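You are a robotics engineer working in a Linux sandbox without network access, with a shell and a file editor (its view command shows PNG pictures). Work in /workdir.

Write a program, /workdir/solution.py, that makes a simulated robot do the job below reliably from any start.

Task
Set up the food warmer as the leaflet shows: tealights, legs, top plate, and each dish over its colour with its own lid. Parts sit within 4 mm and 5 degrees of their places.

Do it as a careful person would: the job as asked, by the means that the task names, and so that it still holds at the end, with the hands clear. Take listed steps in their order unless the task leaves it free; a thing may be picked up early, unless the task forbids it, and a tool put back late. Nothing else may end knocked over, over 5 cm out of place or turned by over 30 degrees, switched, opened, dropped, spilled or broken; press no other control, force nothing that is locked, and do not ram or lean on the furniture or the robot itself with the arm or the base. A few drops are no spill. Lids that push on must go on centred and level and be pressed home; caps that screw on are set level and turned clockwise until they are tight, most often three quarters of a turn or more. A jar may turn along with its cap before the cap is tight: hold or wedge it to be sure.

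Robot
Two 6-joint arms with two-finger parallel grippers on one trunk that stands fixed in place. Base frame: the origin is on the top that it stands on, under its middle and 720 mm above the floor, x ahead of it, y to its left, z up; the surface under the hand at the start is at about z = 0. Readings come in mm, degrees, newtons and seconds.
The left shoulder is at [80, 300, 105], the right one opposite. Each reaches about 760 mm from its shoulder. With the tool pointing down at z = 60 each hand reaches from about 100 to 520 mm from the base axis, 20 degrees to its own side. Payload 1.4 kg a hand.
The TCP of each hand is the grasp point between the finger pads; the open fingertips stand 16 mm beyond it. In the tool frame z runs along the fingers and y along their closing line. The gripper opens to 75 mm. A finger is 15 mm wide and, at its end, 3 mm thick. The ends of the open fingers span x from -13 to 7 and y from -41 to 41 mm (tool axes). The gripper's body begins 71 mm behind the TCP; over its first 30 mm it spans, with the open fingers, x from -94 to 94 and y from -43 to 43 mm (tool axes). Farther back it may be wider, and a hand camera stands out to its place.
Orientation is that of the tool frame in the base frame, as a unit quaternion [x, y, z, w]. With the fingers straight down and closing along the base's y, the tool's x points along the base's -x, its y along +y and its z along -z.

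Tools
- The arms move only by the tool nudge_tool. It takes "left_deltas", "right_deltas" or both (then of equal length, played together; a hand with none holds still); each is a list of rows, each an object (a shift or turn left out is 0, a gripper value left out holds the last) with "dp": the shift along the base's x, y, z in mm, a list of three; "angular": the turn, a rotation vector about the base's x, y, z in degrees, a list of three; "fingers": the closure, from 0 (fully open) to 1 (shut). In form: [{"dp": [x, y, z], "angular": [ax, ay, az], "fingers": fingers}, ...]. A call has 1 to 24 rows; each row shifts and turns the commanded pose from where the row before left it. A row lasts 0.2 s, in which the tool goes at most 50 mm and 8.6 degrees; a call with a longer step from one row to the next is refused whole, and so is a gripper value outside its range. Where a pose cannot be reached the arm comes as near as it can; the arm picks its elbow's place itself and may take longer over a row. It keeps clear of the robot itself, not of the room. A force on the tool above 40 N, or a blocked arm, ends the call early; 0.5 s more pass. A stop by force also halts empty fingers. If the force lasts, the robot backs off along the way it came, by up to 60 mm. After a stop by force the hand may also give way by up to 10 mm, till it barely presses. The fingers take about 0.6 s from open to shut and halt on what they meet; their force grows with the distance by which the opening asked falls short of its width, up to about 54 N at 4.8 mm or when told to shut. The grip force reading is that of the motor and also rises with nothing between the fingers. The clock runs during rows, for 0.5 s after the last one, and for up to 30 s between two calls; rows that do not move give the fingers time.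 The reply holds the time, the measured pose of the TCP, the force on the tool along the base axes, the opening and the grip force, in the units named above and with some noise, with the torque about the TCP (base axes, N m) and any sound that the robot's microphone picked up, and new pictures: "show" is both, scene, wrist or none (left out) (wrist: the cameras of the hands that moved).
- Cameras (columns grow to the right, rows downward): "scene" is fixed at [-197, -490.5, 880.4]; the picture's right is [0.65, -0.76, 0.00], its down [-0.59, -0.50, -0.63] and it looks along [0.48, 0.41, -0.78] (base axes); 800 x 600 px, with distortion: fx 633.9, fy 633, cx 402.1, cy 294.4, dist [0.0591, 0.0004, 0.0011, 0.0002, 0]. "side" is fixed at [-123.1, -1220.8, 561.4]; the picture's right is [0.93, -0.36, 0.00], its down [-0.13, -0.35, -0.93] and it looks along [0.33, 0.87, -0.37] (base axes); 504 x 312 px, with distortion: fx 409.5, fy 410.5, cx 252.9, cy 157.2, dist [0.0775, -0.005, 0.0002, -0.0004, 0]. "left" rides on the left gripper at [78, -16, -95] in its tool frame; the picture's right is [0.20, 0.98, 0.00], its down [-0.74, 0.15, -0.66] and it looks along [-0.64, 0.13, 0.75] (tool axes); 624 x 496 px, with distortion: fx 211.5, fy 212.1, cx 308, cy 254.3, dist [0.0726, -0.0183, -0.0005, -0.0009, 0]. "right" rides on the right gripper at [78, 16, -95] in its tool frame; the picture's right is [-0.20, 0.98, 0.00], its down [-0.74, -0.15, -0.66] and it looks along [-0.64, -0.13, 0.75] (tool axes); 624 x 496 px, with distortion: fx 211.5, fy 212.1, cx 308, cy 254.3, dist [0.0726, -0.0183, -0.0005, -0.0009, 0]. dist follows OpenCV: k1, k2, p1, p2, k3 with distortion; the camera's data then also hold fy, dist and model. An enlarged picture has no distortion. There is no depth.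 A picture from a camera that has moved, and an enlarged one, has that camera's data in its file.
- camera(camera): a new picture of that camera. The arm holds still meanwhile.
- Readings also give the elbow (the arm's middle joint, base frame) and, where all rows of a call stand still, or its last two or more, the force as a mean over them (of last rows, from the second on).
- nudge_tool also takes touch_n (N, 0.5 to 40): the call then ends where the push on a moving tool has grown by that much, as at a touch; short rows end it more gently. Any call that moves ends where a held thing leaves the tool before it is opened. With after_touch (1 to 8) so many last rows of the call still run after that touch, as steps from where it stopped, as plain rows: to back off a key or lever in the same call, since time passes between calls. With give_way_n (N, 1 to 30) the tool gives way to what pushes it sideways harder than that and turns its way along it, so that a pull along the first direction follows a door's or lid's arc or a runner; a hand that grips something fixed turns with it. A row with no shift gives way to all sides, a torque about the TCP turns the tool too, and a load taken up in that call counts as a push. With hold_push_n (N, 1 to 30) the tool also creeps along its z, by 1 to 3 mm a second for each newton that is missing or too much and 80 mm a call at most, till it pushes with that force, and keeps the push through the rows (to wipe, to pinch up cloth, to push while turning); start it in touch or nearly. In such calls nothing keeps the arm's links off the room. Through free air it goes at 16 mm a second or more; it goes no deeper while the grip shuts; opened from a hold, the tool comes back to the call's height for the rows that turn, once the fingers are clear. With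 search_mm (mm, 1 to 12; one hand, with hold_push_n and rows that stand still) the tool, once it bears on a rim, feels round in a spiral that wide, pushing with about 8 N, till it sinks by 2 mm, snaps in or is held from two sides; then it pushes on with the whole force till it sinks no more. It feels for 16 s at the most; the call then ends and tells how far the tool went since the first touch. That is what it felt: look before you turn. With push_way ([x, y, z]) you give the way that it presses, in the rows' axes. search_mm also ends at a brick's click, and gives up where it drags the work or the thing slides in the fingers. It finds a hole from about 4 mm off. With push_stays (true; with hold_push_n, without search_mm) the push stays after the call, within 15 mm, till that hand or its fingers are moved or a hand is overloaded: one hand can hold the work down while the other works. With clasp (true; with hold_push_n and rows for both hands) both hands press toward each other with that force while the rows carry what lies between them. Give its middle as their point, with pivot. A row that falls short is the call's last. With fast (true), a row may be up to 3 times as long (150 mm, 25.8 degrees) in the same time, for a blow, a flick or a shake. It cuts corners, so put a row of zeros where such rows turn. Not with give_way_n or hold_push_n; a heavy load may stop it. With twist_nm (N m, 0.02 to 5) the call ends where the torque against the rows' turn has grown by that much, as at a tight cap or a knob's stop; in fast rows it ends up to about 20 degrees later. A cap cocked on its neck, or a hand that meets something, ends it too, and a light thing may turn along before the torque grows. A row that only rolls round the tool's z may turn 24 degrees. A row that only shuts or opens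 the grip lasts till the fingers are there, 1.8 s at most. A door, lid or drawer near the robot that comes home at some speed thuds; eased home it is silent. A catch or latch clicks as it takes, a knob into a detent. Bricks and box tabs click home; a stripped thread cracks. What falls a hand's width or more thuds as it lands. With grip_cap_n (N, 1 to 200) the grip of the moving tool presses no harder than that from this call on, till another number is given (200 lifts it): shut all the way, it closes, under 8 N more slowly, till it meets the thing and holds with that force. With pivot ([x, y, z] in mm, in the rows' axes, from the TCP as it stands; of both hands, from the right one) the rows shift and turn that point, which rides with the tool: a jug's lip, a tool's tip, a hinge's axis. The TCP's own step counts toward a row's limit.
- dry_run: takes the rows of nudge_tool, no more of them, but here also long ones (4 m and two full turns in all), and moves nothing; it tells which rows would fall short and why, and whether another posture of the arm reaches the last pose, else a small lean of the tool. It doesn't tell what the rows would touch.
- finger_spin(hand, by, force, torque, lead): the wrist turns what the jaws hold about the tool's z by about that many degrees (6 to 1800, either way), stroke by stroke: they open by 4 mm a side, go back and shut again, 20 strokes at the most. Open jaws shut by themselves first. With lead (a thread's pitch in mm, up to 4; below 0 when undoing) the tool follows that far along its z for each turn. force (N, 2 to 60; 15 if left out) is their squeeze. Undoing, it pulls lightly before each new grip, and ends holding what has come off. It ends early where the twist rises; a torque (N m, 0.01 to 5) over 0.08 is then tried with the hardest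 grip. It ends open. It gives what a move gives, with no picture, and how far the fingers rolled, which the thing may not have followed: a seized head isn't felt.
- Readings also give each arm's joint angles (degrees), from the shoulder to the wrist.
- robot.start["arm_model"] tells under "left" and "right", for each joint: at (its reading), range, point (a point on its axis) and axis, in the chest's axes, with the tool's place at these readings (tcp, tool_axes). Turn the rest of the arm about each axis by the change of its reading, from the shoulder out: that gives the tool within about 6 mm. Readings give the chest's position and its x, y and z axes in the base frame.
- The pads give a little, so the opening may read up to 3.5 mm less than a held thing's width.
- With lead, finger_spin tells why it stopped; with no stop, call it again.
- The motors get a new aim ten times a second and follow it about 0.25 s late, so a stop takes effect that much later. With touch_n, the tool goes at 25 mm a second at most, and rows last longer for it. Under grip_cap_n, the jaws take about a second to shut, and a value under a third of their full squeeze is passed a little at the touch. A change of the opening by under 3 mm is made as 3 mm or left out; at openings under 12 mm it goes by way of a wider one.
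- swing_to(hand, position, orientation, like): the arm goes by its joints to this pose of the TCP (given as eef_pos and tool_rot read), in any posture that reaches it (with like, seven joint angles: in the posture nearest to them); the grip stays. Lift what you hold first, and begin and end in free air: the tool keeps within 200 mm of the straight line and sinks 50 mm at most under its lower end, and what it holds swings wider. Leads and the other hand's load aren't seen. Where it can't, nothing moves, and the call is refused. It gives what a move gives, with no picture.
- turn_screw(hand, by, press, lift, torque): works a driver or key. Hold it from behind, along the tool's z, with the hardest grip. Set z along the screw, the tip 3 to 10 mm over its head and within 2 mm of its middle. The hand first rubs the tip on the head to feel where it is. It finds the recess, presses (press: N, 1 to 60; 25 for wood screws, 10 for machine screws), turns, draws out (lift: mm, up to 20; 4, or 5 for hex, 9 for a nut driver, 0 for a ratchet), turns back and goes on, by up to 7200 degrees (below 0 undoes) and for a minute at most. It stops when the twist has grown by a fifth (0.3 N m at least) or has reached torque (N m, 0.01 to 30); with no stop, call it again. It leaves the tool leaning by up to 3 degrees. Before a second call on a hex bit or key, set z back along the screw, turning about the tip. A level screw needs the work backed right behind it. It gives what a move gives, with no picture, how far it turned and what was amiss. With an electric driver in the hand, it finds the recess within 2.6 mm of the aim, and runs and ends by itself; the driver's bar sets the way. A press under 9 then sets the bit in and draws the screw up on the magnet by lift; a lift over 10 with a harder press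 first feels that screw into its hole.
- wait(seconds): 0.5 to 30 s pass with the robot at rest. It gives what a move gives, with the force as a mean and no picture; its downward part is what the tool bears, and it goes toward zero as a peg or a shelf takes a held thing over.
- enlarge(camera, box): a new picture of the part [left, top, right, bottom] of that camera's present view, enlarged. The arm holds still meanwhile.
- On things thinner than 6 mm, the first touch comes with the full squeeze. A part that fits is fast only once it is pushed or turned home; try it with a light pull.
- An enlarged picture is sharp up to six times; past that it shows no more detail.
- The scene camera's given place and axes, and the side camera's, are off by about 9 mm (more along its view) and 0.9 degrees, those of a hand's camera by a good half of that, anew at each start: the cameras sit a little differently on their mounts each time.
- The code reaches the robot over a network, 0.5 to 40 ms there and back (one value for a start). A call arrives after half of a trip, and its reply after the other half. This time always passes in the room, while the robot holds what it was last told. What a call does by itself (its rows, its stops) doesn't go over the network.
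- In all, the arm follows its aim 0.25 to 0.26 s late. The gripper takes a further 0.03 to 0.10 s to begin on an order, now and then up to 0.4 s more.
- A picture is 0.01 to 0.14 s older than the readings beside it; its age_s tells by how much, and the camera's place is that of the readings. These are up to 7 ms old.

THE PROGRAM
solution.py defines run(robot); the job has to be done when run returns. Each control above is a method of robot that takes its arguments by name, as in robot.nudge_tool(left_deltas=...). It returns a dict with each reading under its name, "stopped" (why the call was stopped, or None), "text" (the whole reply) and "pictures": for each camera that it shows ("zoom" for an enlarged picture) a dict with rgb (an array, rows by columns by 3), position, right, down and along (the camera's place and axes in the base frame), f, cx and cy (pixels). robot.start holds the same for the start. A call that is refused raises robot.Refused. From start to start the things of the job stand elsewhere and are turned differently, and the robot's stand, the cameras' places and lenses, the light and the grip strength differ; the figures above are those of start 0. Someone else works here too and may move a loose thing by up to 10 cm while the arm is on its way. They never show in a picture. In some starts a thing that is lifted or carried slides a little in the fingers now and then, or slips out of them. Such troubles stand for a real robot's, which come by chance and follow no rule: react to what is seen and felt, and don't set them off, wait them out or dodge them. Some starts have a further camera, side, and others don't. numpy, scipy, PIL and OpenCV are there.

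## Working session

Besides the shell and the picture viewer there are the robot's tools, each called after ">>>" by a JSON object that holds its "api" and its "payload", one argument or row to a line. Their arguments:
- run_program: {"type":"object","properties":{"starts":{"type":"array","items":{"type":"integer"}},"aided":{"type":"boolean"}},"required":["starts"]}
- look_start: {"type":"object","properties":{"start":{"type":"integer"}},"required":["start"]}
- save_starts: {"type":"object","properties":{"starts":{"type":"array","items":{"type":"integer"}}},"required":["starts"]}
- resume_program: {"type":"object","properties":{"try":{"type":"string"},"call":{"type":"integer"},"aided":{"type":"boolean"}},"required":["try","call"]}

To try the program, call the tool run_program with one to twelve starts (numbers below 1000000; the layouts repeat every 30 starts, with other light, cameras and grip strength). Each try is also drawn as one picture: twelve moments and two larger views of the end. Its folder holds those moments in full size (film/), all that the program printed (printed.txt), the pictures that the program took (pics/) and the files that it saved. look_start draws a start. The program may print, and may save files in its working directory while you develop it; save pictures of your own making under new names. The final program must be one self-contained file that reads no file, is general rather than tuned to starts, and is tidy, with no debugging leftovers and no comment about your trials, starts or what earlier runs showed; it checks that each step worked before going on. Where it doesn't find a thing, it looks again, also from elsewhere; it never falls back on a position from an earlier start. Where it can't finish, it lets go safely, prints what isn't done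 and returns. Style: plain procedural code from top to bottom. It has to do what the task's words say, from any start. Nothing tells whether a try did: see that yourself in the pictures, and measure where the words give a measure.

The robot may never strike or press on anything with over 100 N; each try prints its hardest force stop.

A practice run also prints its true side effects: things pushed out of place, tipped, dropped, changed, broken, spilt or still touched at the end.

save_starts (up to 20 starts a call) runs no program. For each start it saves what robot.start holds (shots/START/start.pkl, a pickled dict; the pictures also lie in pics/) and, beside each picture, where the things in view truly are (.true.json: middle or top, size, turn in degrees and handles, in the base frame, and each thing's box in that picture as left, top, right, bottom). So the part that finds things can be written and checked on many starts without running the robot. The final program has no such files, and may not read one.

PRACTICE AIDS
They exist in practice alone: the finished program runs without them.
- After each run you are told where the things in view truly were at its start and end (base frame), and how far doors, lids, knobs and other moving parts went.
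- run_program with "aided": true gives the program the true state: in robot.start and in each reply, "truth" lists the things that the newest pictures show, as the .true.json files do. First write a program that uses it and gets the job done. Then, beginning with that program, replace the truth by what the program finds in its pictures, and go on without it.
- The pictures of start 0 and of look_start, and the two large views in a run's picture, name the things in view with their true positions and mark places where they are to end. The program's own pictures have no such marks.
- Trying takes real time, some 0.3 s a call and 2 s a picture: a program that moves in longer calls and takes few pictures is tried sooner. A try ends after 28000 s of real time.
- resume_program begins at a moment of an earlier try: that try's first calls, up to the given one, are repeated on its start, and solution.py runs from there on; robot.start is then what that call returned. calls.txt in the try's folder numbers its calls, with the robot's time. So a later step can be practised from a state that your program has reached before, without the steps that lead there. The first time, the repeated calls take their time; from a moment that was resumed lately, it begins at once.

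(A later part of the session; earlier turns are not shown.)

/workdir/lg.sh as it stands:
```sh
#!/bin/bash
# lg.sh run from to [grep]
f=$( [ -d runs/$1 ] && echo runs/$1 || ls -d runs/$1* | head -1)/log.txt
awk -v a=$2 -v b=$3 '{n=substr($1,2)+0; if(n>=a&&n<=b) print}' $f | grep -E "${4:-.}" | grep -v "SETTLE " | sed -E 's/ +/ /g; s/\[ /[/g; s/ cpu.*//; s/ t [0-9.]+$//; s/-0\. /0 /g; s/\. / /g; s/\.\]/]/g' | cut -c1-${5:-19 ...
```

```bash
cd /workdir; ./lg.sh 025_start63 95 500 'PICK|PUT_DOWN|LET_GO|!!!!|look teal|seated' 180 | head -60
```

```text
[103] LET_GO tealight 3 [234.2 -287.6 26 ] yaw -24.4 tilt 12.3 right at [231.2 -286.4 45 ] lean 10 roll -29
[106] look tealight 3 [233.2 -286.6 22.4] yaw -24.0 tilt 0.9 change [0.3 0.4 0.4 -0.6 -0.6 0 ] TRUE [241.0, -287.0] foot 22.0 yaw -170.0 tilt 0
[106] seated? tealight 3 True [0.6 0 0 ]
[106] PICK tealight 2 left at [464.7 113.4 29.5] lean 0 roll -77
[113] look tealight 2 [465.3 113.6 8 ] yaw -0.0 tilt 0.0 change [0.6 0.2 0 0 0 0 ] TRUE [473.0, 112.0] foot 8.0 yaw -90.0 tilt 0
[120] look tealight 2 [465.3 113.7 24.5] yaw -102.3 tilt 0.6 change [0.5 0.2 -0.7 0.4 -0.5 0 ] TRUE [473.0, 112.0] foot 26.0 yaw -90.0 tilt 1
[120] PUT_DOWN tealight 2 spot [202.9 51.6 8 ] yaw 90.0 tilt 0.0
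[123] look tealight 2 [204.6 52.2 39.7] yaw -60.4 tilt 1.4 change [0.5 -0.3 0.3 -1.4 -0.6 -0.3] TRUE [212.0, 51.0] foot 40.0 yaw -48.0 tilt 1
[125] look tealight 2 [203.4 52.5 27.4] yaw -59.8 tilt 1.5 change [0.8 1 -0.5 1.6 -0.1 0.1] TRUE [211.0, 51.0] foot 28.0 yaw -48.0 tilt 2
[137] LET_GO tealight 2 [202.9 51.9 8 ] yaw -60.2 tilt 0.1 left at [203.3 51.2 29.2] lean 1 roll -0
[140] look tealight 2 [201.8 52.1 8.1] yaw -60.2 tilt 1.2 change [-1.1 0.2 0 -0.6 -1.1 0 ] TRUE [210.0, 50.0] foot 8.0 yaw -48.0 tilt 0
[140] PICK tealight 2 right at [201.8 52.1 29.5] lean 0 roll -2
[147] look tealight 2 [202.3 51.7 8 ] yaw -60.2 tilt 0.0 change [0.5 -0.5 0 0 0 0 ] TRUE [210.0, 50.0] foot 8.0 yaw -48.0 tilt 0
[153] look tealight 2 [201.3 51.2 22 ] yaw 66.1 tilt 0.6 change [-0.7 1.3 0.3 0.6 0.4 0 ] TRUE [209.0, 49.0] foot 21.0 yaw -48.0 tilt 0
[153] PUT_DOWN tealight 2 seat [233.1 -188.9 21.9] yaw -0.0 tilt 0.0
[155] look tealight 2 [234.8 -184.7 44.3] yaw 29.9 tilt 13.4 change [-1.9 1.4 2.7 1.7 -2.3 0.1] TRUE [240.0, -187.0] foot 40.0 yaw -84.0 tilt 11
[159] look tealight 2 [237.2 -187.8 37.3] yaw 29.9 tilt 11.0 change [0.3 -0.5 0.1 0 0.2 -0.2] TRUE [243.0, -190.0] foot 34.0 yaw -84.0 tilt 8
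[171] LET_GO tealight 2 [236.1 -188.2 26.8] yaw 29.9 tilt 11.9 right at [231.9 -190.2 44.9] lean 10 roll -2
[174] look tealight 2 [233.2 -189.9 26.6] yaw 30.2 tilt 6.1 change [0.5 -0.8 4.7 0.1 -6.1 0 ] TRUE [243.0, -190.0] foot 21.0 yaw -86.0 tilt 7
[174] seated? tealight 2 False [0.8 4.7 6.1]
[174] seated? tealight 2 False [0.8 4.7 6.1]
[174] PICK tealight 2 right at [230.9 -189.9 47.9] lean 6 roll -3
[178] look tealight 2 [233.4 -189.8 26.8] yaw 30.3 tilt 7.0 change [0.2 0.1 0.3 -0.3 -0.9 0 ] TRUE [243.0, -190.0] foot 21.0 yaw -86.0 tilt 7
[178] seated? tealight 2 False [0.9 5 7 ]
[184] look tealight 2 [232 -190.9 44.7] yaw 30.3 tilt 5.4 change [-0.8 0.7 -0.9 -0.2 1.3 0.2] TRUE [242.0, -191.0] foot 40.0 yaw -86.0 tilt 6
[184] PUT_DOWN tealight 2 seat [232.7 -189.2 21.9] yaw 0.1 tilt 0.0
[186] look tealight 2 [235.6 -189.3 43.6] yaw 24.4 tilt 12.0 change [0.2 0.1 0 0.6 -0.8 0.2] TRUE [244.0, -191.0] foot 37.0 yaw -91.0 tilt 12
[188] look tealight 2 [235 -188.6 37.7] yaw 23.9 tilt 10.3 change [0.3 -0.6 -0.2 0.1 0.6 0 ] TRUE [244.0, -190.0] foot 32.0 yaw -92.0 tilt 11
[200] LET_GO tealight 2 [232.2 -189.5 26.9] yaw 23.9 tilt 11.7 right at [227.9 -191.6 48.4] lean 12 roll -9
[203] look tealight 2 [232.3 -189.9 26 ] yaw 24.2 tilt 5.4 change [-0.2 -0.8 4.1 -0.7 -5.4 0 ] TRUE [242.0, -190.0] foot 22.0 yaw -93.0 tilt 6
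[203] seated? tealight 2 False [0.8 4.1 5.4]
[203] seated? tealight 2 False [0.8 4.1 5.4]
[203] PICK tealight 2 right at [230.3 -189.6 47.4] lean 5 roll -3
[207] look tealight 2 [232.7 -189.9 26.2] yaw 24.2 tilt 5.9 change [0.4 -0.1 0.3 -0.2 -0.5 0 ] TRUE [242.0, -190.0] foot 22.0 yaw -93.0 tilt 6
[207] seated? tealight 2 False [0.8 4.4 5.9]
[213] look tealight 2 [231.4 -191 43.9] yaw 30.5 tilt 4.9 change [-0.8 0.6 -0.6 0 0.8 0.2] TRUE [241.0, -192.0] foot 40.0 yaw -93.0 tilt 6
[213] PUT_DOWN tealight 2 seat [232.6 -189.1 21.8] yaw 0.0 tilt 0.0
[215] look tealight 2 [234.7 -188.7 42 ] yaw 30.0 tilt 9.9 change [-0.6 -0.5 -0.4 -0.5 0.8 0.1] TRUE [244.0, -190.0] foot 36.0 yaw -93.0 tilt 11
[237] LET_GO tealight 2 [231.7 -189.3 26.9] yaw 30.2 tilt 12.1 right at [228.7 -192.1 48.9] lean 14 roll -2
[240] look tealight 2 [232.8 -189.8 26 ] yaw 30.2 tilt 5.5 change [0.2 -0.7 4.2 0 -5.5 0 ] TRUE [242.0, -190.0] foot 22.0 yaw -93.0 tilt 7
[240] seated? tealight 2 False [0.8 4.2 5.5]
[240] seated? tealight 2 False [0.8 4.2 5.5]
[240] PICK tealight 2 right at [230.7 -189.8 47.4] lean 5 roll -3
[244] look tealight 2 [233.1 -189.8 26.3] yaw 30.2 tilt 6.3 change [0.3 0 0.3 -0.1 -0.8 0 ] TRUE [242.0, -190.0] foot 22.0 yaw -93.0 tilt 7
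[244] seated? tealight 2 False [0.8 4.5 6.3]
[250] look tealight 2 [233.7 -190.4 44.2] yaw 31.2 tilt 5.7 change [0.3 -0.3 -0.5 -0.8 0.4 0.1] TRUE [243.0, -191.0] foot 40.0 yaw -93.0 tilt 8
[250] PUT_DOWN tealight 2 seat [232.7 -189.1 21.8] yaw 0.0 tilt 0.0
[252] look tealight 2 [236 -189.1 42.3] yaw 24.8 tilt 11.8 change [-0.1 -0.3 -0.2 -0.1 -1 0 ] TRUE [244.0, -191.0] foot 36.0 yaw -99.0 tilt 12
[268] LET_GO tealight 2 [233.9 -188.7 26.2] yaw 23.8 tilt 11.9 right at [230.1 -191.3 47.5] lean 12 roll -9
[271] look tealight 2 [233.1 -189.5 26.5] yaw 24.1 tilt 5.8 change [0.5 -0.3 4.7 1.1 -5.7 0 ] TRUE [243.0, -190.0] foot 21.0 yaw -100.0 tilt 8
[271] seated? tealight 2 False [0.5 4.7 5.8]
[271] seated? tealight 2 False [0.5 4.7 5.8]
[271] PICK tealight 2 right at [230.9 -189.9 47.8] lean 6 roll -3
[275] look tealight 2 [233.5 -189.6 26.9] yaw 24.2 tilt 7.0 change [0.4 -0.1 0.5 0.1 -1.2 0 ] TRUE [243.0, -190.0] foot 21.0 yaw -100.0 tilt 8
[275] seated? tealight 2 False [0.9 5.1 7 ]
[280] look tealight 2 [232.3 -189.7 43.3] yaw 30.0 tilt 6.0 change [-0.5 0.5 -0.6 0.1 0.8 0.2] TRUE [242.0, -190.0] foot 38.0 yaw -99.0 tilt 8
[280] PUT_DOWN tealight 2 seat [232.6 -189.2 21.8] yaw 0.0 tilt 0.0
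[282] look tealight 2 [236.5 -188.1 42 ] yaw 24.3 tilt 11.7 change [0.3 0.3 0 0.2 -0.8 0.3] TRUE [245.0, -190.0] foot 35.0 yaw -104.0 tilt 12
[298] LET_GO tealight 2 [235.7 -187.5 26.3] yaw 23.8 tilt 12.1 right at [231.6 -190.1 46.6] lean 12 roll -9
[301] look tealight 2 [235.2 -188.3 27.3] yaw 24.1 tilt 10.1 change [2.7 0.9 5.6 3.2 -9.6 0 ] TRUE [244.0, -189.0] foot 21.0 yaw -105.0 tilt 10
```

```bash
cd /workdir && wc -l src/*.py && cat src/6_job.py
```

```text
   249 src/1_models.py
   410 src/2_vision.py
   139 src/3_arms.py
   286 src/4_motion.py
   198 src/5_look.py
   510 src/6_job.py
   164 src/dev.py
  1956 total
# ---------------------------------------------------------------------------------------------------- choosing grips

# How each part is held: the openings that may read on it, the opening that passes over it, how far beside its middle,
# how far the fingers may be canted toward that side, how high above its foot their tips end, the point of the tool
# that meets it, and the squeeze. Last, how far above its seat it first meets what guides it.
GRIP_KEYS = ("spans", "open", "beside", "cants", "tips", "pad", "force", "guided")
GRIPS = {kind: dict(zip(GRIP_KEYS, row)) for kind, *row in (
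    ("tealight", (33, 42), 52, (0,), (0,), 5.5, (0, 0, 10), 14, 5),
    ("leg", (3, 18), 32, (0,), (0,), 34, (0, 0, 0), 30, 12),
    ("plate", (4, 13), 36, HANDLES, range(-18, 19, 6), 20, (0, 0, 0), 200, 15),
    ("dish", (6, 18), 28, (39.6, -39.6), (-7,), 24, (-5, 0, 3), 30, 34),
    ("lid", (16, 25), 40, (0,), (0,), 24, (0, 0, 3), 22, 8))}
# Where a part that has fallen over can be held: the point between the pads, and the closing line's angle from y.
# A leg that lies flat offers only its pins.
HOLDS = {"tealight": [((0, 0, 8), 0)],
         "leg": [((25, 0, 55), 0), ((-25, 0, 55), 0), ((36, 0, 85), 90), ((-36, 0, 85), 90)]}
HOVER = 6
# A tealight's ring is a close fit. It goes in with one edge dipped and is then slid along until that edge abuts.
DIP = pose((3.5, 0, 4.2), turn((0, -11, 0)))
LIFT_OFF = 20
# The heights at which an arm's own column narrows, and its radius below and above them.
COLUMN = (135, 150), (62, 42)


def grips_on(kind):
    """Leans, and for each the tool's pose in the part's frame."""
    grip = GRIPS[kind]
    for lean, cant, beside in product(range(0, 33, 4), grip["cants"], grip["beside"]):
        rotation = turn((cant * np.sign(beside), 0, 0)) @ turn((0, -lean, 0)) @ DOWN
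        lowest = min((rotation @ (x, 0, FINGERTIP))[2] for x in FINGER[-1][1:3])
        place = (0, beside) - rotation[:2] @ grip["pad"]
        yield np.hypot(lean, cant - np.mean(grip["cants"])), pose((*place, grip["tips"] - lowest), rotation)


def spins_of(kind):
    return spun(np.arange(0, 360, 6 if kind in ROUND else 180))


def entry_of(kind):
    return DIP if kind == "tealight" else np.eye(4)


def stance(T):
    return levelled(T) if tilt_of(T) < 4 else T


def approach_height(kind):
    """How far above its grip the hand is clear of the part, and of a lid or dish that someone has put beside it."""
    return max(block[-1] for block in BLOCKS[kind] + BLOCKS["lid"]) - GRIPS[kind]["tips"] + 10


def merit(job, arm, thing, tools, rise, margin=0):
    """How well each tool pose suits the arm, there and that much higher: reach, room and an easy wrist."""
    spare = np.minimum(spare_at(arm, tools), spare_at(arm, raised(tools, rise)))
    heading = np.degrees(np.arctan2(-tools[:, 1, 0], -tools[:, 0, 0]))
    roll = np.abs((heading - azimuth(arm, tools) + 180) % 360 - 180)
    able = (spare > -margin / 2) & (roll < 105 + margin) & (tools[:, 1, 3] * arm["outward"] > 105 - abs(arm["foot"][1]))
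    room = np.zeros(len(tools))
    if able.any():
        fingers, rest = hand_points(arm, GRIPS[thing["kind"]]["open"])
        fingers, rest = apply(tools[able], fingers), apply(tools[able], rest)
        room[able] = np.min([2 * room_around(job, known(job, thing), fingers, floors=False),
                             room_around(job, known(job, thing), rest),
                             (norm(rest[..., :2] - arm["foot"], axis=-1) - np.interp(rest[..., 2], *COLUMN)).min(axis=-1)
                             ], axis=0)
    ease = np.minimum(room, 8) + np.minimum(room, 25) / 8 + np.minimum(spare, 8) - (roll / 35) ** 2
    return np.where(able & (room > 3 - margin), ease - 6 * np.maximum(2.5 - spare, 0), -np.inf)


def merit_of_taking(job, arm, thing, tools, rise):
    """The merit of tool poses for taking the thing up as it lies now. Grips like those that failed count less."""
    fingers = apply(tools, hand_points(arm, GRIPS[thing["kind"]]["open"])[0])
    afloat = np.minimum(room_around(job, known(job, thing, job["board"]), fingers),
                        fingers[..., 2].min(axis=-1) - foot_of(thing, thing["T"])) > 1
    failures = sum(norm((tools - failed) / (1, 1, 1, 70), axis=(1, 2)) < 0.65 for failed in thing["failed_grips"])
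    return np.where(afloat, merit(job, arm, thing, tools, rise) - 10 * failures, -np.inf)


def best_grip(job, side, thing, start, seat):
    """The merit and the pose on the thing of the hand's best grip for taking it from start to seat."""
    arm, kind = job["arms"][side], thing["kind"]
    climb = max(LIFT_OFF, (seat[2, 3] - start[2, 3] + 32) * (kind == "plate"))
    lean_cost = 0.4 if seat[2, 3] < BOARD_TOP + 5 else 0.6
    best = (-np.inf, None)
    for lean, grip in grips_on(kind):
        options = spins_of(kind) @ grip
        tools = stance(start) @ options
        taking = (merit_of_taking if start is thing["T"] else merit)(job, arm, thing, tools, climb)
        setting = merit(job, arm, thing, seat @ spins_of(kind) @ entry_of(kind) @ grip, GRIPS[kind]["guided"] + 14)
        total = taking + (setting if kind == "plate" else setting.max()) - lean_cost * lean
        if total.max() > best[0]:
            best = (total.max(), options[total.argmax()])
    return best


def odd_grips(job, arm, thing):
    """The grips that the hand can take on a fallen thing, at any angle round a closing line, with their merits."""
    kind = thing["kind"]
    rolls = pose(rotation=turn(np.outer(np.arange(0, 360, 6), (0, 1, 0))))
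    tools = np.array([thing["T"] @ spin @ upright(*place, angle) @ rolls
                      for place, angle in HOLDS[kind] for spin in spins_of(kind)]).reshape(-1, 4, 4)
    tools = tools[(tools[:, 2, 2] < -0.4) & (np.abs(tools[:, 2, 1]) < (0.15 if kind in ROUND else 0.7))]
    hand = np.vstack(hand_points(arm, GRIPS[kind]["open"]))
    tips = apply(tools, hand)[..., 2].min(axis=-1)
    pads = np.maximum((foot_of(thing, thing["T"]) + 1.5 - tips) / -tools[:, 2, 2], GRIPS[kind]["pad"][2])
    tools = tools @ pose(np.outer(pads, DOWNWARD))
    grips = inv(thing["T"]) @ tools
    apart = np.maximum(*gaps_to_blocks([dict(thing, T=np.eye(4))], apply(grips, hand))).min(axis=(0, 2))
    worths = merit_of_taking(job, arm, thing, tools, LIFT_OFF)
    return [(worths[i], grips[i]) for i in np.flatnonzero((worths > -np.inf) & (pads < FINGERTIP - 1) & (apart > 0.5))]


def best_odd_move(job, thing, goals):
    """The best way to bring a fallen thing into one of these poses: merit, hand, grip and pose."""
    best = (-np.inf, None, None, None)
    for side, arm in job["arms"].items():
        for taking, grip in odd_grips(job, arm, thing) if len(goals) else []:
            setting = merit(job, arm, thing, np.array(goals) @ grip, LIFT_OFF)
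            if taking + setting.max() - 10 > best[0]:
                best = (taking + setting.max() - 10, side, grip, goals[setting.argmax()])
    return best


def way_to_stand_up(job, thing):
    """A move that stands a fallen thing upright on the board, or else lays it so that the next move can."""
    goals = [T for spot in free_spots(job, thing)[:3] for T in spot @ spun(np.arange(0, 360, 15))]
    move = best_odd_move(job, thing, goals)
    if move[0] > 5:
        return move
    fallen, halfway = thing["T"], []
    lying = pose(rotation=turn((90, 0, 0) if abs(fallen[2, 1]) > abs(fallen[2, 0]) else (0, 90, 0)))
    lying = raised(lying @ pose(-thing["shape"]["middle"]), -foot_of(thing, lying @ pose(-thing["shape"]["middle"])))
    for T in goals[:48:2]:
        thing["T"] = T @ lying
        halfway += [thing["T"]] * int(best_odd_move(job, thing, goals)[0] > 10)
    thing["T"] = fallen
    return max(move, best_odd_move(job, thing, halfway + [T @ spun(180) for T in halfway]), key=lambda way: way[0])


def free_spots(job, thing, near=None):
    """Places on the bare board where the thing can stand, the best first: near that point, or else near both hands."""
    if thing["kind"] == "plate":
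        return [keep_heading(thing, thing["home"])]
    board = job["board"]["T"]
    points = apply(board, np.mgrid[-160:161:10, -460:461:10, 0:1].reshape(3, -1).T)
    homes = [dict(other, T=other["home"]) for other in known(job) if other["kind"] in ("leg", "plate")]
    room = gaps_to_blocks(known(job, thing, job["board"]) + homes, points)[0].min(axis=0)
    room = np.minimum(room, 15 - distance_to_rectangle(*apply(inv(board), points).T[:2], *BOARD_HALF))
    room -= np.abs(thing["shape"]["points"][:, :2]).max()
    centres = [arm["foot"] for arm in job["arms"].values()] if near is None else [near]
    reach = np.max([norm(points[:, :2] - centre, axis=1) for centre in centres], axis=0)
    spots = []
    for i in np.argsort(reach - 2 * np.minimum(room, 45)):
        if room[i] > 8 and len(spots) < 5 and all(norm(points[i] - spot[:3, 3]) > 25 for spot in spots):
            spots.append(upright(*points[i], 90))
    return spots


def plan(job, thing):
    """The thing's next move, if there is one: the thing, the grips, and a spot if no hand can bring it all the way."""
    seat = seat_of(job, thing)
    direct = {side: best_grip(job, side, thing, thing["T"], seat) for side in SIDES}
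    if thing["kind"] == "plate":
        grips = {side: grip for side, (worth, grip) in direct.items() if worth > -np.inf}
        return (thing, grips, None) if len(grips) == 2 else None
    side = max(SIDES, key=lambda name: direct[name][0])
    options = [(direct[side][0], side, direct[side][1], None)]
    for spot in free_spots(job, thing) if direct[side][0] < 29 else []:
        onward = max(best_grip(job, side, thing, spot, seat)[0] for side in SIDES)
        for side in SIDES if onward > -np.inf else []:
            worth, grip = best_grip(job, side, thing, thing["T"], spot)
            options.append((min(worth, onward) - 3, side, grip, spot))
    if thing["kind"] in HOLDS and tilt_of(thing["T"]) > 15:
        options.append(way_to_stand_up(job, thing))
    worth, side, grip, spot = max(options, key=lambda option: option[0])
    return (thing, {side: grip}, spot) if worth > -np.inf else None


def clearing_move(job, thing):
    """A move that takes away a loose part which keeps the hands from the thing, if it can be to where that first stood."""
    loose = [other for other in known(job, thing) if other["kind"] in ROUND and not other["placed"]]
    for other in sorted(loose, key=lambda other: -norm(other["T"][:2, 3] - other["home"][:2, 3])):
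        for spot in free_spots(job, other, other["home"][:2, 3]):
            cleared_job = dict(job, things=known(job, other) + [dict(other, T=spot)])
            worth, grip, side = max(((*best_grip(job, side, other, other["T"], spot), side) for side in SIDES),
                                    key=lambda option: option[0])
            if worth > -np.inf and norm(spot[:2, 3] - other["T"][:2, 3]) > 20 and plan(cleared_job, thing):
                return other, {side: grip}, spot
    raise RuntimeError(f"no hand can get at the {thing['name']}")


# ---------------------------------------------------------------------------------------------------- the job

def seat_of(job, thing):
    """Where the thing belongs: on what bears it as that now stands, and within its play nearest to its true place."""
    if thing["kind"] == "plate":
        a, b = (apply(leg["T"], (0, 0, LEG_HEIGHT)) for leg in thing["rests_on"])
        seat = keep_heading(thing, upright(*(a + b) / 2, np.degrees(np.arctan2(b[0] - a[0], a[1] - b[1]))))
    else:
        support = levelled(thing["rests_on"][0]["T"])
        seat = (keep_heading(job["base"], support) if thing["kind"] == "dish" else support) @ pose(thing["offset"])
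    pull = (apply(job["base"]["T"], (0, thing["along"], 0)) - seat[:3, 3]) * (1, 1, 0)
    return pose(pull * 0.8 / max(norm(pull), 1.6)) @ seat


def seat_error(thing, seat):
    """How far the thing is from the seat: sideways, in height, and in angle."""
    miss = gap(keep_heading(thing, seat), thing["T"])
    return norm(miss[:2]), -miss[2], tilt_of(thing["T"]) if thing["kind"] in ROUND else norm(miss[3:])


def is_seated(thing, seat):
    """A dish that hangs level at the right height can only be in its hole."""
    beside, height, angle = seat_error(thing, seat)
    return thing["seen"] and beside < (8 if thing["kind"] == "dish" else 3.2) and abs(height) < 2.5 and angle < 4


def hands_for(job, thing, T):
    """The poses of the hands that hold the thing, for it to be at T."""
    return {side: T @ inv(job["arms"][side]["in_hand"]) for side in holders(job, thing)}


def rise(job, sides, height):
    glide(job, {side: raised(tool_of(job["arms"][side]), height) for side in sides}, 6)


def take_hold(job, thing, sides):
    """Shuts the fingers on the thing, and opens them again if they don't meet it."""
    grip, arms = GRIPS[thing["kind"]], [job["arms"][side] for side in sides]
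    set_fingers(job, sides, 0, grip["force"])
    if not all(grip["spans"][0] < arm["opening"] < grip["spans"][1] for arm in arms):
        set_fingers(job, sides, grip["open"])
        rise(job, sides, LIFT_OFF)
        raise RuntimeError(f"the fingers missed the {thing['name']}")
    for arm in arms:
        if thing["kind"] in ROUND:
            thing["T"] = thing["T"] @ spun(yaw_of(inv(thing["T"]) @ tool_of(arm)) + 180)
        arm.update(held=thing, in_hand=inv(tool_of(arm)) @ thing["T"], span=arm["opening"])


def pick(job, thing, grips):
    """Takes the thing with those grips and lifts it off."""
    kind = thing["kind"]
    park(job, [side for side in SIDES if side not in grips or len(grips) > 1])
    set_fingers(job, grips, GRIPS[kind]["open"])

    def hands(height):
        return {side: stance(thing["T"]) @ pose(-height * (DOWNWARD if grip[2, 2] < -0.78 else grip[:3, 2])) @ grip
                for side, grip in grips.items()}

    expected = thing["T"]
    thing["failed_grips"] += hands(0).values()
    for side, goal in hands(approach_height(kind)).items():
        travel(job, {side: goal})
    if tilt_of(thing["T"]) < 0.3:
        look(job, grips, [thing])
    else:
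        look(job, grips, loose=thing)
    change = gap(thing["T"], expected)
    if norm(change[:3]) > 8 or norm(change[3:]) > 8:
        raise RuntimeError(f"the {thing['name']} has been moved")
    worths = [merit(job, job["arms"][side], thing, goal[None], 0, margin=3)[0] for side, goal in hands(0).items()]
    if (min(worths) == -np.inf or not all(other["seen"] for other in known(job))) and heeded(thing):
        raise RuntimeError(f"something has been moved near the {thing['name']}")
    if is_seated(thing, seat_of(job, thing)):
        return
    settle(job, hands(approach_height(kind) - 6), 1.5)
    settle(job, hands(0), 0.9)
    take_hold(job, thing, grips)
    thing["failed_grips"] = []
    rise(job, grips, LIFT_OFF)
    if not sits_firmly(job, thing, [], 6):
        lay_down(job, thing)
        raise RuntimeError(f"the {thing['name']} slid in the fingers and has been put back")


def heeded(thing):
    """Counts an alarm about the thing. If these keep recurring, the pictures mislead and the work goes on."""
    thing["alarms"] += 1
    return thing["alarms"] <= 3


def sits_firmly(job, thing, supports, slide=np.inf):
    """Looks at the held thing, and tells whether it still shows and has slid no more than that toward the tips."""
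    arms = [job["arms"][side] for side in holders(job, thing)]
    before = [arm["in_hand"] for arm in arms]
    look(job, holders(job, thing), supports)
    slid = max((arm["in_hand"] @ inv(T))[2, 3] for arm, T in zip(arms, before))
    if (slid > slide or not thing["seen"]) and heeded(thing):
        return False
    thing["seen"] = True
    return True


def let_go(job, thing):
    """Opens the fingers and takes the hands up clear of the thing."""
    sides = holders(job, thing)
    for side in sides:
        job["arms"][side]["held"] = None
    set_fingers(job, sides, GRIPS[thing["kind"]]["open"])
    rise(job, sides, min(approach_height(thing["kind"]), 45))


def best_spin(job, thing, seat, rise, entry=np.eye(4)):
    """Of the turns in which the held thing fits its seat, the one that suits the hand best."""
    if thing["kind"] == "plate":
        return np.eye(4)
    arm, spins = job["arms"][holders(job, thing)[0]], spins_of(thing["kind"])
    worth = merit(job, arm, thing, seat @ spins @ entry @ inv(arm["in_hand"]), rise, margin=3)
    if worth.max() == -np.inf:
        raise RuntimeError(f"the {thing['name']} can't be set down as it is held")
    return spins[worth.argmax()]


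def release_height(arm):
    """How far above its seat the held dish still is when the finger that is outside its rim meets the plate."""
    fingers = apply(inv(arm["in_hand"]), hand_points(arm, arm["opening"])[0])
    return np.clip(DISH_UNDER_RIM - fingers[:, 2].min(), 0, 12)


def put_down(job, thing, spot=None):
    """Brings the held thing to its seat, or to a spot on the board, lowers it in, and lets go.

    If it stops short, it is tried a little to either side. If it stops short even so, though it is well within its
    guides, it has slid down in the fingers.
    """
    kind, sides = thing["kind"], holders(job, thing)
    guided = GRIPS[kind]["guided"] if spot is None else 12
    in_sight = thing["rests_on"] if spot is None and kind != "plate" else []
    dips, hangs = (spot is None and kind == name for name in ("tealight", "dish"))
    entry = DIP if dips else np.eye(4)
    spin = best_spin(job, thing, seat_of(job, thing) if spot is None else spot, guided + HOVER, entry)

    def seat():
        return (seat_of(job, thing) if spot is None else spot) @ spin

    def over_seat(height, aside=0):
        return hands_for(job, thing, raised(seat() @ pose((aside, 0, 0)) @ entry, height))

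    strict, lenient = 8 if hangs or spot is not None else 2.8, np.clip(guided - 3, 2.8, 9)
    travel(job, over_seat(guided + HOVER + 2), stay_clear=True)
    for aside, tolerance in ((0, strict), (2.2, strict), (-2.2, strict), (0, lenient), (0, lenient)):
        for _ in range(5):
            if not sits_firmly(job, thing, in_sight):
                raise RuntimeError(f"the {thing['name']} has shifted in the fingers")
            miss = gap(raised(seat() @ entry, guided + HOVER), thing["T"])
            if norm(miss * (1, 1, 0.3, 0.6, 0.6, 0.6)) < 2.5:
                break
            if norm(miss[:2]) > 12:
                travel(job, over_seat(guided + HOVER + 2), stay_clear=True)
            settle(job, over_seat(guided + HOVER), 1.2)
        settle(job, over_seat(guided + 2, aside))
        release = release_height(job["arms"][sides[0]]) if hangs else 0
        if not hangs or push_along(job, over_seat(release + 12, aside), DOWNWARD, 5, 8) < 3:
            short = push_along(job, over_seat(release, aside), DOWNWARD, 2, 0 if dips else guided)
            if short < tolerance:
                break
        glide(job, over_seat(guided + HOVER), 6)
        accept_lag(job, sides)
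    else:
        raise RuntimeError(f"the {thing['name']} won't go in")
    if dips:
        push_along(job, over_seat(max(short, 0), -5.5), -seat()[:3, 0], 1.8, 0)
    let_go(job, thing)
    thing["T"] = shifted(seat(), gap(thing["T"], seat()) * (1, 1, 0, 0, 0, 1) * (not dips))
    look(job, sides, in_sight, loose=thing)
    if abs(thing["T"][2, 3] - seat()[2, 3]) < 2.5 and tilt_of(thing["T"]) < 4:
        thing["T"] = upright(*thing["T"][:2, 3], seat()[2, 3], yaw_of(thing["T"]))


def attempt(job, step, *arguments):
    """Takes a step, and says so if it goes wrong. Tells whether it went well."""
    try:
        step(job, *arguments)
    except (RuntimeError, ValueError, job["robot"].Refused) as trouble:
        print(f"Setback: {trouble}.")
        return False
    return True


def regain(job, plate):
    """Takes hold again of the handle that one hand has lost, and lifts the plate level about the other."""
    arms = job["arms"]
    keeper, free = sorted(SIDES, key=lambda side: arms[side]["held"] is None)
    grips = {side: inv(arm["in_hand"]) for side, arm in arms.items()}
    level = carried_pose(job, plate) @ grips[free]

    def over_handle(height):
        look(job, SIDES)
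        goal = pose(apply(plate["T"], grips[free][:3, 3]) + (0, 0, height), level[:3, :3])
        if not plate["seen"] or merit(job, arms[free], plate, goal[None], 0)[0] == -np.inf:
            raise RuntimeError("the lost handle is out of sight or out of reach")
        return {free: goal}

    set_fingers(job, [free], GRIPS["plate"]["open"])
    accept_lag(job, SIDES)
    settle(job, over_handle(approach_height("plate")), 1.5)
    settle(job, over_handle(0), 0.9)
    take_hold(job, plate, [free])
    hinge, low = tool_of(arms[keeper])[:3, 3], tool_of(arms[free])[:3, 3]
    spokes = np.linspace(low, (*low[:2], hinge[2]), 12) - hinge
    spokes *= norm(low - hinge) / norm(spokes, axis=1, keepdims=True)
    glide(job, {free: pose(hinge + spokes, level[:3, :3])}, 6)
    accept_lag(job, SIDES)
    for side, arm in arms.items():
        arm["in_hand"] = inv(grips[side])
    look(job, SIDES)


def lay_down(job, thing, spot=None):
    """Lowers the held thing, at the spot or where it is, until something bears it, and lets go."""
    if spot is not None:
        travel(job, hands_for(job, thing, raised(spot @ best_spin(job, thing, spot, LIFT_OFF), 20)), stay_clear=True)
    sides = holders(job, thing)
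    push_along(job, hands_for(job, thing, raised(thing["T"], -foot_of(thing, thing["T"]))), DOWNWARD, 3, 0)
    let_go(job, thing)
    look(job, sides, loose=thing)


def set_aside(job, thing):
    """Frees the hands of the thing if they still hold it: the plate is saved if it can be, the rest is put back.

    Whatever should have borne it is then in doubt.
    """
    hands = 2 if thing["kind"] == "plate" else 1
    if 0 < len(holders(job, thing)) < hands and attempt(job, regain, thing):
        attempt(job, put_down, thing)
    if holders(job, thing):
        for spot in free_spots(job, thing):
            if len(holders(job, thing)) == hands:
                attempt(job, put_down if thing["seen"] else lay_down, thing, spot)
        for step in (lay_down, let_go):
            if holders(job, thing):
                attempt(job, step, thing)
        for support in thing["rests_on"]:
            support["seen"] = support["placed"] = False


def move_on(job, thing):
    """Finds what is lost, and brings the thing to its seat or nearer to the hand that can."""
    if not all(other["seen"] for other in known(job)):
        search(job)
        for other in known(job, thing):
            other["seen"] = True
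        if not thing["seen"]:
            raise RuntimeError(f"the {thing['name']} is nowhere to be seen")
        return
    covered = any(other["placed"] and (thing in other["rests_on"] or thing["kind"] == "tealight")
                  for other in known(job) if other["kind"] in ("plate", "dish", "lid"))
    if not covered and not is_seated(thing, seat_of(job, thing)):
        load, grips, spot = plan(job, thing) or clearing_move(job, thing)
        pick(job, load, grips)
        if holders(job, load):
            put_down(job, load, spot)
    thing["placed"] = covered or is_seated(thing, seat_of(job, thing))


def assign_places(job):
    """Notes for each part what bears it and where, and returns the parts in the leaflet's order."""
    def every(kind):
        return [thing for thing in job["things"] if thing["kind"] == kind]

    base, plate = job["base"], every("plate")[0]
    order = []
    for kind, places in (("tealight", BAYS), ("leg", SLOTS)):
        from_the_right = sorted(places, key=lambda y: apply(base["T"], (0, y, 0))[1])
        for thing, y in zip(sorted(every(kind), key=lambda thing: thing["T"][1, 3]), from_the_right):
            thing.update(rests_on=[base], along=y, offset=(0, y, BASE_TOP))
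            order.append(thing)
    plate.update(rests_on=every("leg"), along=0)
    dishes, lids = [], []
    for colour, y in zip(base["colour"], BAYS):
        dish, lid = (next(thing for thing in every(kind) if thing["colour"] == colour) for kind in ("dish", "lid"))
        dish.update(rests_on=[plate], along=y, offset=(0, y, PLATE_THICKNESS - DISH_UNDER_RIM))
        lid.update(rests_on=[dish], along=y, offset=(0, 0, DISH_HEIGHT - LID_SKIRT))
        dishes.append(dish)
        lids.append(lid)
    return order + [plate] + dishes + lids


def build(job):
    """Always works on the first part that isn't in its place, until none is left or one has had too many tries."""
    order, tries = assign_places(job), []
    while thing := next((part for part in order if not part["placed"]), None):
        tries.append(thing["name"])
        if tries.count(thing["name"]) > 12:
            raise RuntimeError(f"giving up on the {thing['name']}")
        attempt(job, move_on, thing)
        for part in order:
            set_aside(job, part)
        if all(part["placed"] for part in order):
            attempt(job, search)


def new_job(robot):
    things = [new_thing(kind, kind) for kind in ("board", "base", "plate")]
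    things += [new_thing(f"{colour} {kind}", kind, colour) for kind in ("dish", "lid") for colour in COLOURS]
    things += [new_thing(f"{kind} {n + 1}", kind) for kind, count in (("leg", 2), ("tealight", 3)) for n in range(count)]
    return {"robot": robot, "arms": {side: new_arm(robot.start, side) for side in SIDES},
            "things": things, "board": things[0], "base": things[1]}


def run(robot):
    job = new_job(robot)
    if attempt(job, survey):
        attempt(job, build)
    for side in SIDES:
        attempt(job, park, [side])
    undone = [part["name"] for part in job["things"][2:] if not (part["placed"] and is_seated(part, seat_of(job, part)))]
    print("Not in place: " + ", ".join(undone) if undone else "The food warmer is set up.")
```

```bash
cd /workdir && cat src/4_motion.py
```

```text
# ---------------------------------------------------------------------------------------------------- room to move

def known(job, *but):
    return [thing for thing in job["things"] if thing["T"] is not None and thing not in but]


def holders(job, thing):
    return [side for side in SIDES if job["arms"][side]["held"] is thing]


def hand_points(arm, opening):
    """Points on the fingers, and points on the rest of the hand with its camera, in the tool frame."""
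    sections = [[np.interp(z, np.array(FINGER)[:, 0], column) for column in np.array(FINGER).T]
                for z in (-58, -45, -35, -25, -15, -6, 2, 10, 16)]
    fingers = [(x, way * (opening / 2 + y), z) for z, x0, x1, y0, y1 in sections
               for x in np.linspace(x0, x1, 4) for y in (y0, y1) for way in (1, -1)]
    brackets = [(x, way * (opening / 2 + y), -52) for x in range(-100, -50, 13) for y in (3, 15, 27) for way in (1, -1)]
    body = [(x, y, -71) for x in np.linspace(-94, 10, 8) for y in np.linspace(-50, 50, 8)]
    lens = arm["mount"][:3, 3]
    camera = [lens + (x, y, z) for x in (-12, 0, 12, 24) for y in (-19, -7, 7, 19) for z in (-24, 12)]
    camera += [lens * (share, share, 1) for share in (0.25, 0.4, 0.55, 0.7)]
    return np.array(fingers), np.array(brackets + body + camera)


def bulk(kind):
    """Points under and over the body of a part, out to its rim, in its own frame."""
    _, _, half_x, half_y, rounding, bottom, top = BLOCKS[kind][0]
    grid = np.mgrid[-1:1:8j, -1:1:8j].reshape(2, -1).T
    spread = grid * (half_x, half_y) + rounding * grid * (np.abs(grid).max(axis=1) / norm(grid, axis=1))[:, None]
    return np.vstack([np.c_[spread, np.full(len(grid), z)] for z in (bottom, top)])


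def blocks_of(thing):
    """An upright frame for the thing, and the blocks that it fills there."""
    if tilt_of(thing["T"]) < 8:
        return levelled(thing["T"]), BLOCKS[thing["kind"]]
    level_axis = thing["T"][:, np.argmin(np.abs(thing["T"][2, :2]))]
    frame = spun(np.degrees(np.arctan2(level_axis[1], level_axis[0])))
    points = apply(inv(frame) @ thing["T"], thing["shape"]["points"])
    low, high = points.min(axis=0), points.max(axis=0)
    return frame, [(*(low + high)[:2] / 2, *(high - low)[:2] / 2, 0, low[2], high[2])]


def gaps_to_blocks(things, points, floors=True):
    """How far beside and how far above each block the points are."""
    beside, above = [np.full(points.shape[:-1], 1e3)], [np.full(points.shape[:-1], 1e3)]
    for thing in things:
        frame, blocks = blocks_of(thing)
        u, v, w = np.moveaxis(apply(inv(frame), points), -1, 0)
        for x, y, half_x, half_y, rounding, _, top in blocks[thing["kind"] in FLOORS and not floors:]:
            beside.append(distance_to_rectangle(u - x, v - y, half_x, half_y) - rounding)
            above.append(w - top)
    return np.array(beside), np.array(above)


def gap_to_leaflet(job, points):
    """How far the points are in front of the nearest that the leaflet can lean behind the board."""
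    if job["board"]["T"] is None:
        return np.full(points.shape[:-1], 1e3)
    u, _, w = np.moveaxis(apply(inv(job["board"]["T"]), points), -1, 0)
    lean = np.radians(LEAFLET_LEAN)
    return (BOARD_HALF[0] + 6 - u) * np.cos(lean) + (w + BOARD_TOP) * np.sin(lean)


def room_around(job, things, points, floors=True):
    beside, above = gaps_to_blocks(things, points, floors)
    return np.minimum(np.maximum(beside, above).min(axis=0), gap_to_leaflet(job, points)).min(axis=-1)


def lift_needed(job, arm, tools):
    """How much higher each tool pose has to be for the hand and its load to pass over everything.

    A leg has room to slide a long way down between the fingers, and a load that isn't made out may hang anyhow.
    """
    points = np.vstack(hand_points(arm, arm["opening"]))
    points = apply(tools, points)
    if arm["held"]:
        sag = 45 if not arm["held"]["seen"] else 24 if arm["held"]["kind"] == "leg" else 4
        load = apply(raised(tools @ arm["in_hand"], -sag), bulk(arm["held"]["kind"]))
        points = np.concatenate([points, load], axis=-2)
    beside, above = gaps_to_blocks(known(job, arm["held"]), points)
    over_things = np.where(beside < 20, 14 - above, -1e3).max(axis=0)
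    off_leaflet = (7 - gap_to_leaflet(job, points)) / np.sin(np.radians(LEAFLET_LEAN))
    return np.maximum(over_things, off_leaflet).max(axis=-1)


def azimuth(arm, T):
    return np.degrees(np.arctan2(T[..., 1, 3] - arm["foot"][1], T[..., 0, 3] - arm["foot"][0]))


def swung(arm, angles):
    """A turn about the arm's own upright axis."""
    return pose((*arm["foot"], 0)) @ spun(angles) @ pose((*-arm["foot"], 0))


def leaned(arm, tools, angles):
    """The tool poses with the fingers pointing farther out, which gives the arm more reach and height."""
    bearing = np.radians(azimuth(arm, tools))
    axis = np.stack([np.sin(bearing), -np.cos(bearing), 0 * bearing], axis=-1)
    return shifted(tools, np.concatenate([0 * axis, axis * np.asarray(angles)[..., None]], axis=-1))


def within_reach(arm, readings):
    """The poses, each leaned as far as the arm needs to get there."""
    for _ in range(30):
        short = posture(arm, readings)[1] < 1
        if not short.any():
            break
        readings = leaned(arm, readings, 0.5 * short)
    return readings


def cleared(job, paths):
    """The paths raised over what lies below them, and leaned where one hand needs that to reach."""
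    arms = job["arms"]
    first = next(iter(paths.values()))
    along = np.r_[0, np.cumsum(norm(np.diff(first[:, :2, 3], axis=0), axis=1) + 2)]
    apart = np.abs(along - along[:, None])
    lean = np.zeros(len(first))
    for _ in range(14):
        result = {side: leaned(arms[side], path, lean) for side, path in paths.items()}
        lift = np.max([lift_needed(job, arms[side], path) for side, path in result.items()], axis=0)
        height = first[:, 2, 3] + np.maximum(lift, 0)
        height = np.max(height - 0.7 * apart, axis=1)
        height = np.minimum(np.maximum.accumulate(height), np.maximum.accumulate(height[::-1])[::-1])
        result = {side: raised(path, height - first[:, 2, 3]) for side, path in result.items()}
        spare = np.min([spare_at(arms[side], path) for side, path in result.items()], axis=0)
        if spare.min() > 1.5 or len(paths) > 1:
            break
        lean = np.max(lean + 2.5 * (spare <= 1.5) - 0.2 * apart, axis=1)
    if spare.min() < -3:
        raise RuntimeError("no way within reach")
    return result


# ---------------------------------------------------------------------------------------------------- moving

def carried_pose(job, thing):
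    """Where the thing is, judged by the one or two hands that hold it."""
    cross = np.vstack([np.eye(3), -np.eye(3)]) * 15
    arms = [job["arms"][side] for side in holders(job, thing)]
    own = np.vstack([apply(inv(arm["in_hand"]), cross) for arm in arms])
    there = np.vstack([apply(tool_of(arm), cross) for arm in arms])
    rotation = Rotation.align_vectors(there - there.mean(axis=0), own - own.mean(axis=0))[0].as_matrix()
    return pose(there.mean(axis=0) - rotation @ own.mean(axis=0), rotation)


def nudge(job, rows, **options):
    """Plays rows, takes in the readings, and notices a stop or a load that has left the fingers."""
    arms = job["arms"]
    reply = job["robot"].nudge_tool(**{side + "_deltas": part for side, part in rows.items()}, **options)
    moving = any("dp" in row for part in rows.values() for row in part)
    stop = reply["stopped"] or ("out of reach" if moving and "out of reach" in reply["text"] else None)
    if stop:
        reply = job["robot"].wait(seconds=1.5)
    for side, arm in arms.items():
        arm["read"], arm["opening"] = read_tool(reply, side), reply[side + "_opening"]
        for row in rows.get(side, ()):
            arm["aim"] = shifted(arm["aim"], row.get("dp", [0] * 3) + row.get("angular", [0] * 3))
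    if stop:
        accept_lag(job, rows)
    for arm in arms.values():
        if arm["held"]:
            arm["held"]["T"] = carried_pose(job, arm["held"])
    for arm in arms.values():
        if arm["held"] and arm["opening"] < 0.4 * arm["span"]:
            stop = f"the {arm['held']['name']} slipped out of the {arm['side']} hand"
            arm["held"]["seen"], arm["held"] = False, None
    if stop:
        raise RuntimeError(stop)


def accept_lag(job, sides):
    """Takes the distance by which these hands now trail their commands as what they do in free air."""
    for side in sides:
        job["arms"][side]["aim"] = job["arms"][side]["read"]


def play(job, aims, pace):
    """Commands the hands through lists of readings, at no more than pace mm a row."""
    steps = {}
    for side, path in aims.items():
        arm = job["arms"][side]
        path = [arm["aim"], *within_reach(arm, np.reshape(path, (-1, 4, 4)))]
        steps[side] = np.array([gap(b, a) for a, b in zip(path, path[1:])])
    sizes = [np.maximum(norm(part[:, :3], axis=1) / pace, norm(part[:, 3:], axis=1) / min(pace / 2, 7))
             for part in steps.values()]
    counts = np.maximum(np.ceil(np.max(sizes, axis=0)), 1).astype(int)
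    rows = {side: [{"dp": step[:3].tolist(), "angular": step[3:].tolist()}
                   for step in np.repeat(part / counts[:, None], counts, axis=0)] + [{}] for side, part in steps.items()}
    for first in range(0, counts.sum() + 1, 24):
        nudge(job, {side: part[first:first + 24] for side, part in rows.items()})


def glide(job, paths, pace):
    """Takes the hands through true poses."""
    play(job, {side: reading_for(job["arms"][side], np.asarray(path)) for side, path in paths.items()}, pace)


def settle(job, goals, within=0.7):
    """Works against the joints' friction until the hands, or the foot of what one holds, are at the goals."""
    arms = {side: job["arms"][side] for side in goals}
    glide(job, goals, 6)
    for attempt in range(6):
        aims, worst = {}, 0
        for side, arm in arms.items():
            if norm(np.minimum(gap(arm["aim"], arm["read"])[:3], (100, 100, 0))) > 7:
                glide(job, {side: raised(tool_of(arm), 6) for side, arm in arms.items()}, 6)
                raise RuntimeError("something is in the hand's way")
            point = pose(arm["in_hand"][:3, 3]) if arm["held"] and len(goals) == 1 else np.eye(4)
            miss = gap(goals[side] @ point, tool_of(arm) @ point)
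            miss[2] *= abs(miss[2]) > 1.5 * within
            miss[3:] *= attempt < 2 and norm(miss[3:]) > within
            worst = max(worst, norm(miss * (1, 1, 0.5, 1, 1, 1)))
            aims[side] = shifted(arm["aim"] @ point, np.clip(miss, -3, 3)) @ inv(point)
        if worst < within or attempt == 5:
            break
        play(job, aims, 6)
    accept_lag(job, goals)


def push_along(job, goals, way, step, steered_to):
    """Moves the hands that way in small steps, to the goals or until something bars the way with a few newtons.

    They are kept on their lines while more than steered_to is left to go. Tells how much is left in the end.
    """
    arms = {side: job["arms"][side] for side in goals}

    def misses():
        return {side: gap(goals[side], tool_of(arm))[:3] for side, arm in arms.items()}

    def strains():
        return {side: gap(arm["aim"], arm["read"])[:3] @ way for side, arm in arms.items()}

    while (left := max(miss @ way for miss in misses().values())) > 0.7 and max(strains().values()) < 8:
        aims = {}
        for side, miss in misses().items():
            move = way * (miss @ way - max(left - step, -0.5)) + (miss - way * (miss @ way)) * 0.7 * (left > steered_to)
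            aims[side] = pose(move) @ arms[side]["aim"]
        play(job, aims, 6)
    if max(strains().values()) > 4:
        play(job, {side: pose(way * min(2 - lag, 0)) @ arms[side]["aim"] for side, lag in strains().items()}, 3)
    return left


def travel(job, goals, stay_clear=False):
    """Moves the hands straight up, across above everything, and straight down to the goals."""
    lines = {}
    for side, goal in goals.items():
        arm = job["arms"][side]
        first, last = (azimuth(arm, T) * (len(goals) == 1) for T in (tool_of(arm), goal))
        start = swung(arm, -first) @ tool_of(arm)
        lines[side] = first, last, start, gap(swung(arm, -last) @ goal, start)
    length = max(norm(step[:3]) + 3 * norm(step[3:]) + 6 * abs(last - first) for first, last, _, step in lines.values())
    shares = np.linspace(0, 1, int(length / 20) + 2)
    paths = cleared(job, {side: swung(job["arms"][side], first + shares * (last - first)) @
                          shifted(start, np.outer(shares, step)) for side, (first, last, start, step) in lines.items()})
    glide(job, paths, 30)
    accept_lag(job, goals)
    if not stay_clear:
        glide(job, goals, 8)


def set_fingers(job, sides, opening, force=200):
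    closure = float(np.clip(1 - opening / FULL_OPENING, 0, 1))
    nudge(job, {side: [{"fingers": closure}, {}, {}] for side in sides}, grip_cap_n=force)


def go_to_post(job, side, radius, bearing, height, lean=0):
    """Moves a hand to a place above the things; the bearing counts toward the arm's own side."""
    arm = job["arms"][side]
    post = swung(arm, bearing * arm["outward"]) @ pose((*(arm["foot"] + (radius, 0)), height), DOWN)
    if norm(gap(leaned(arm, post, lean), tool_of(arm))[:2]) > 15:
        travel(job, {side: leaned(arm, post, lean)}, stay_clear=True)


def park(job, sides):
    for side in sides:
        go_to_post(job, side, *PARKING[side])


DOWN = np.diag([-1.0, 1.0, -1.0])
DOWNWARD = DOWN[2]
PARKING = {"left": (200, 10, 160), "right": (200, 40, 160)}
```

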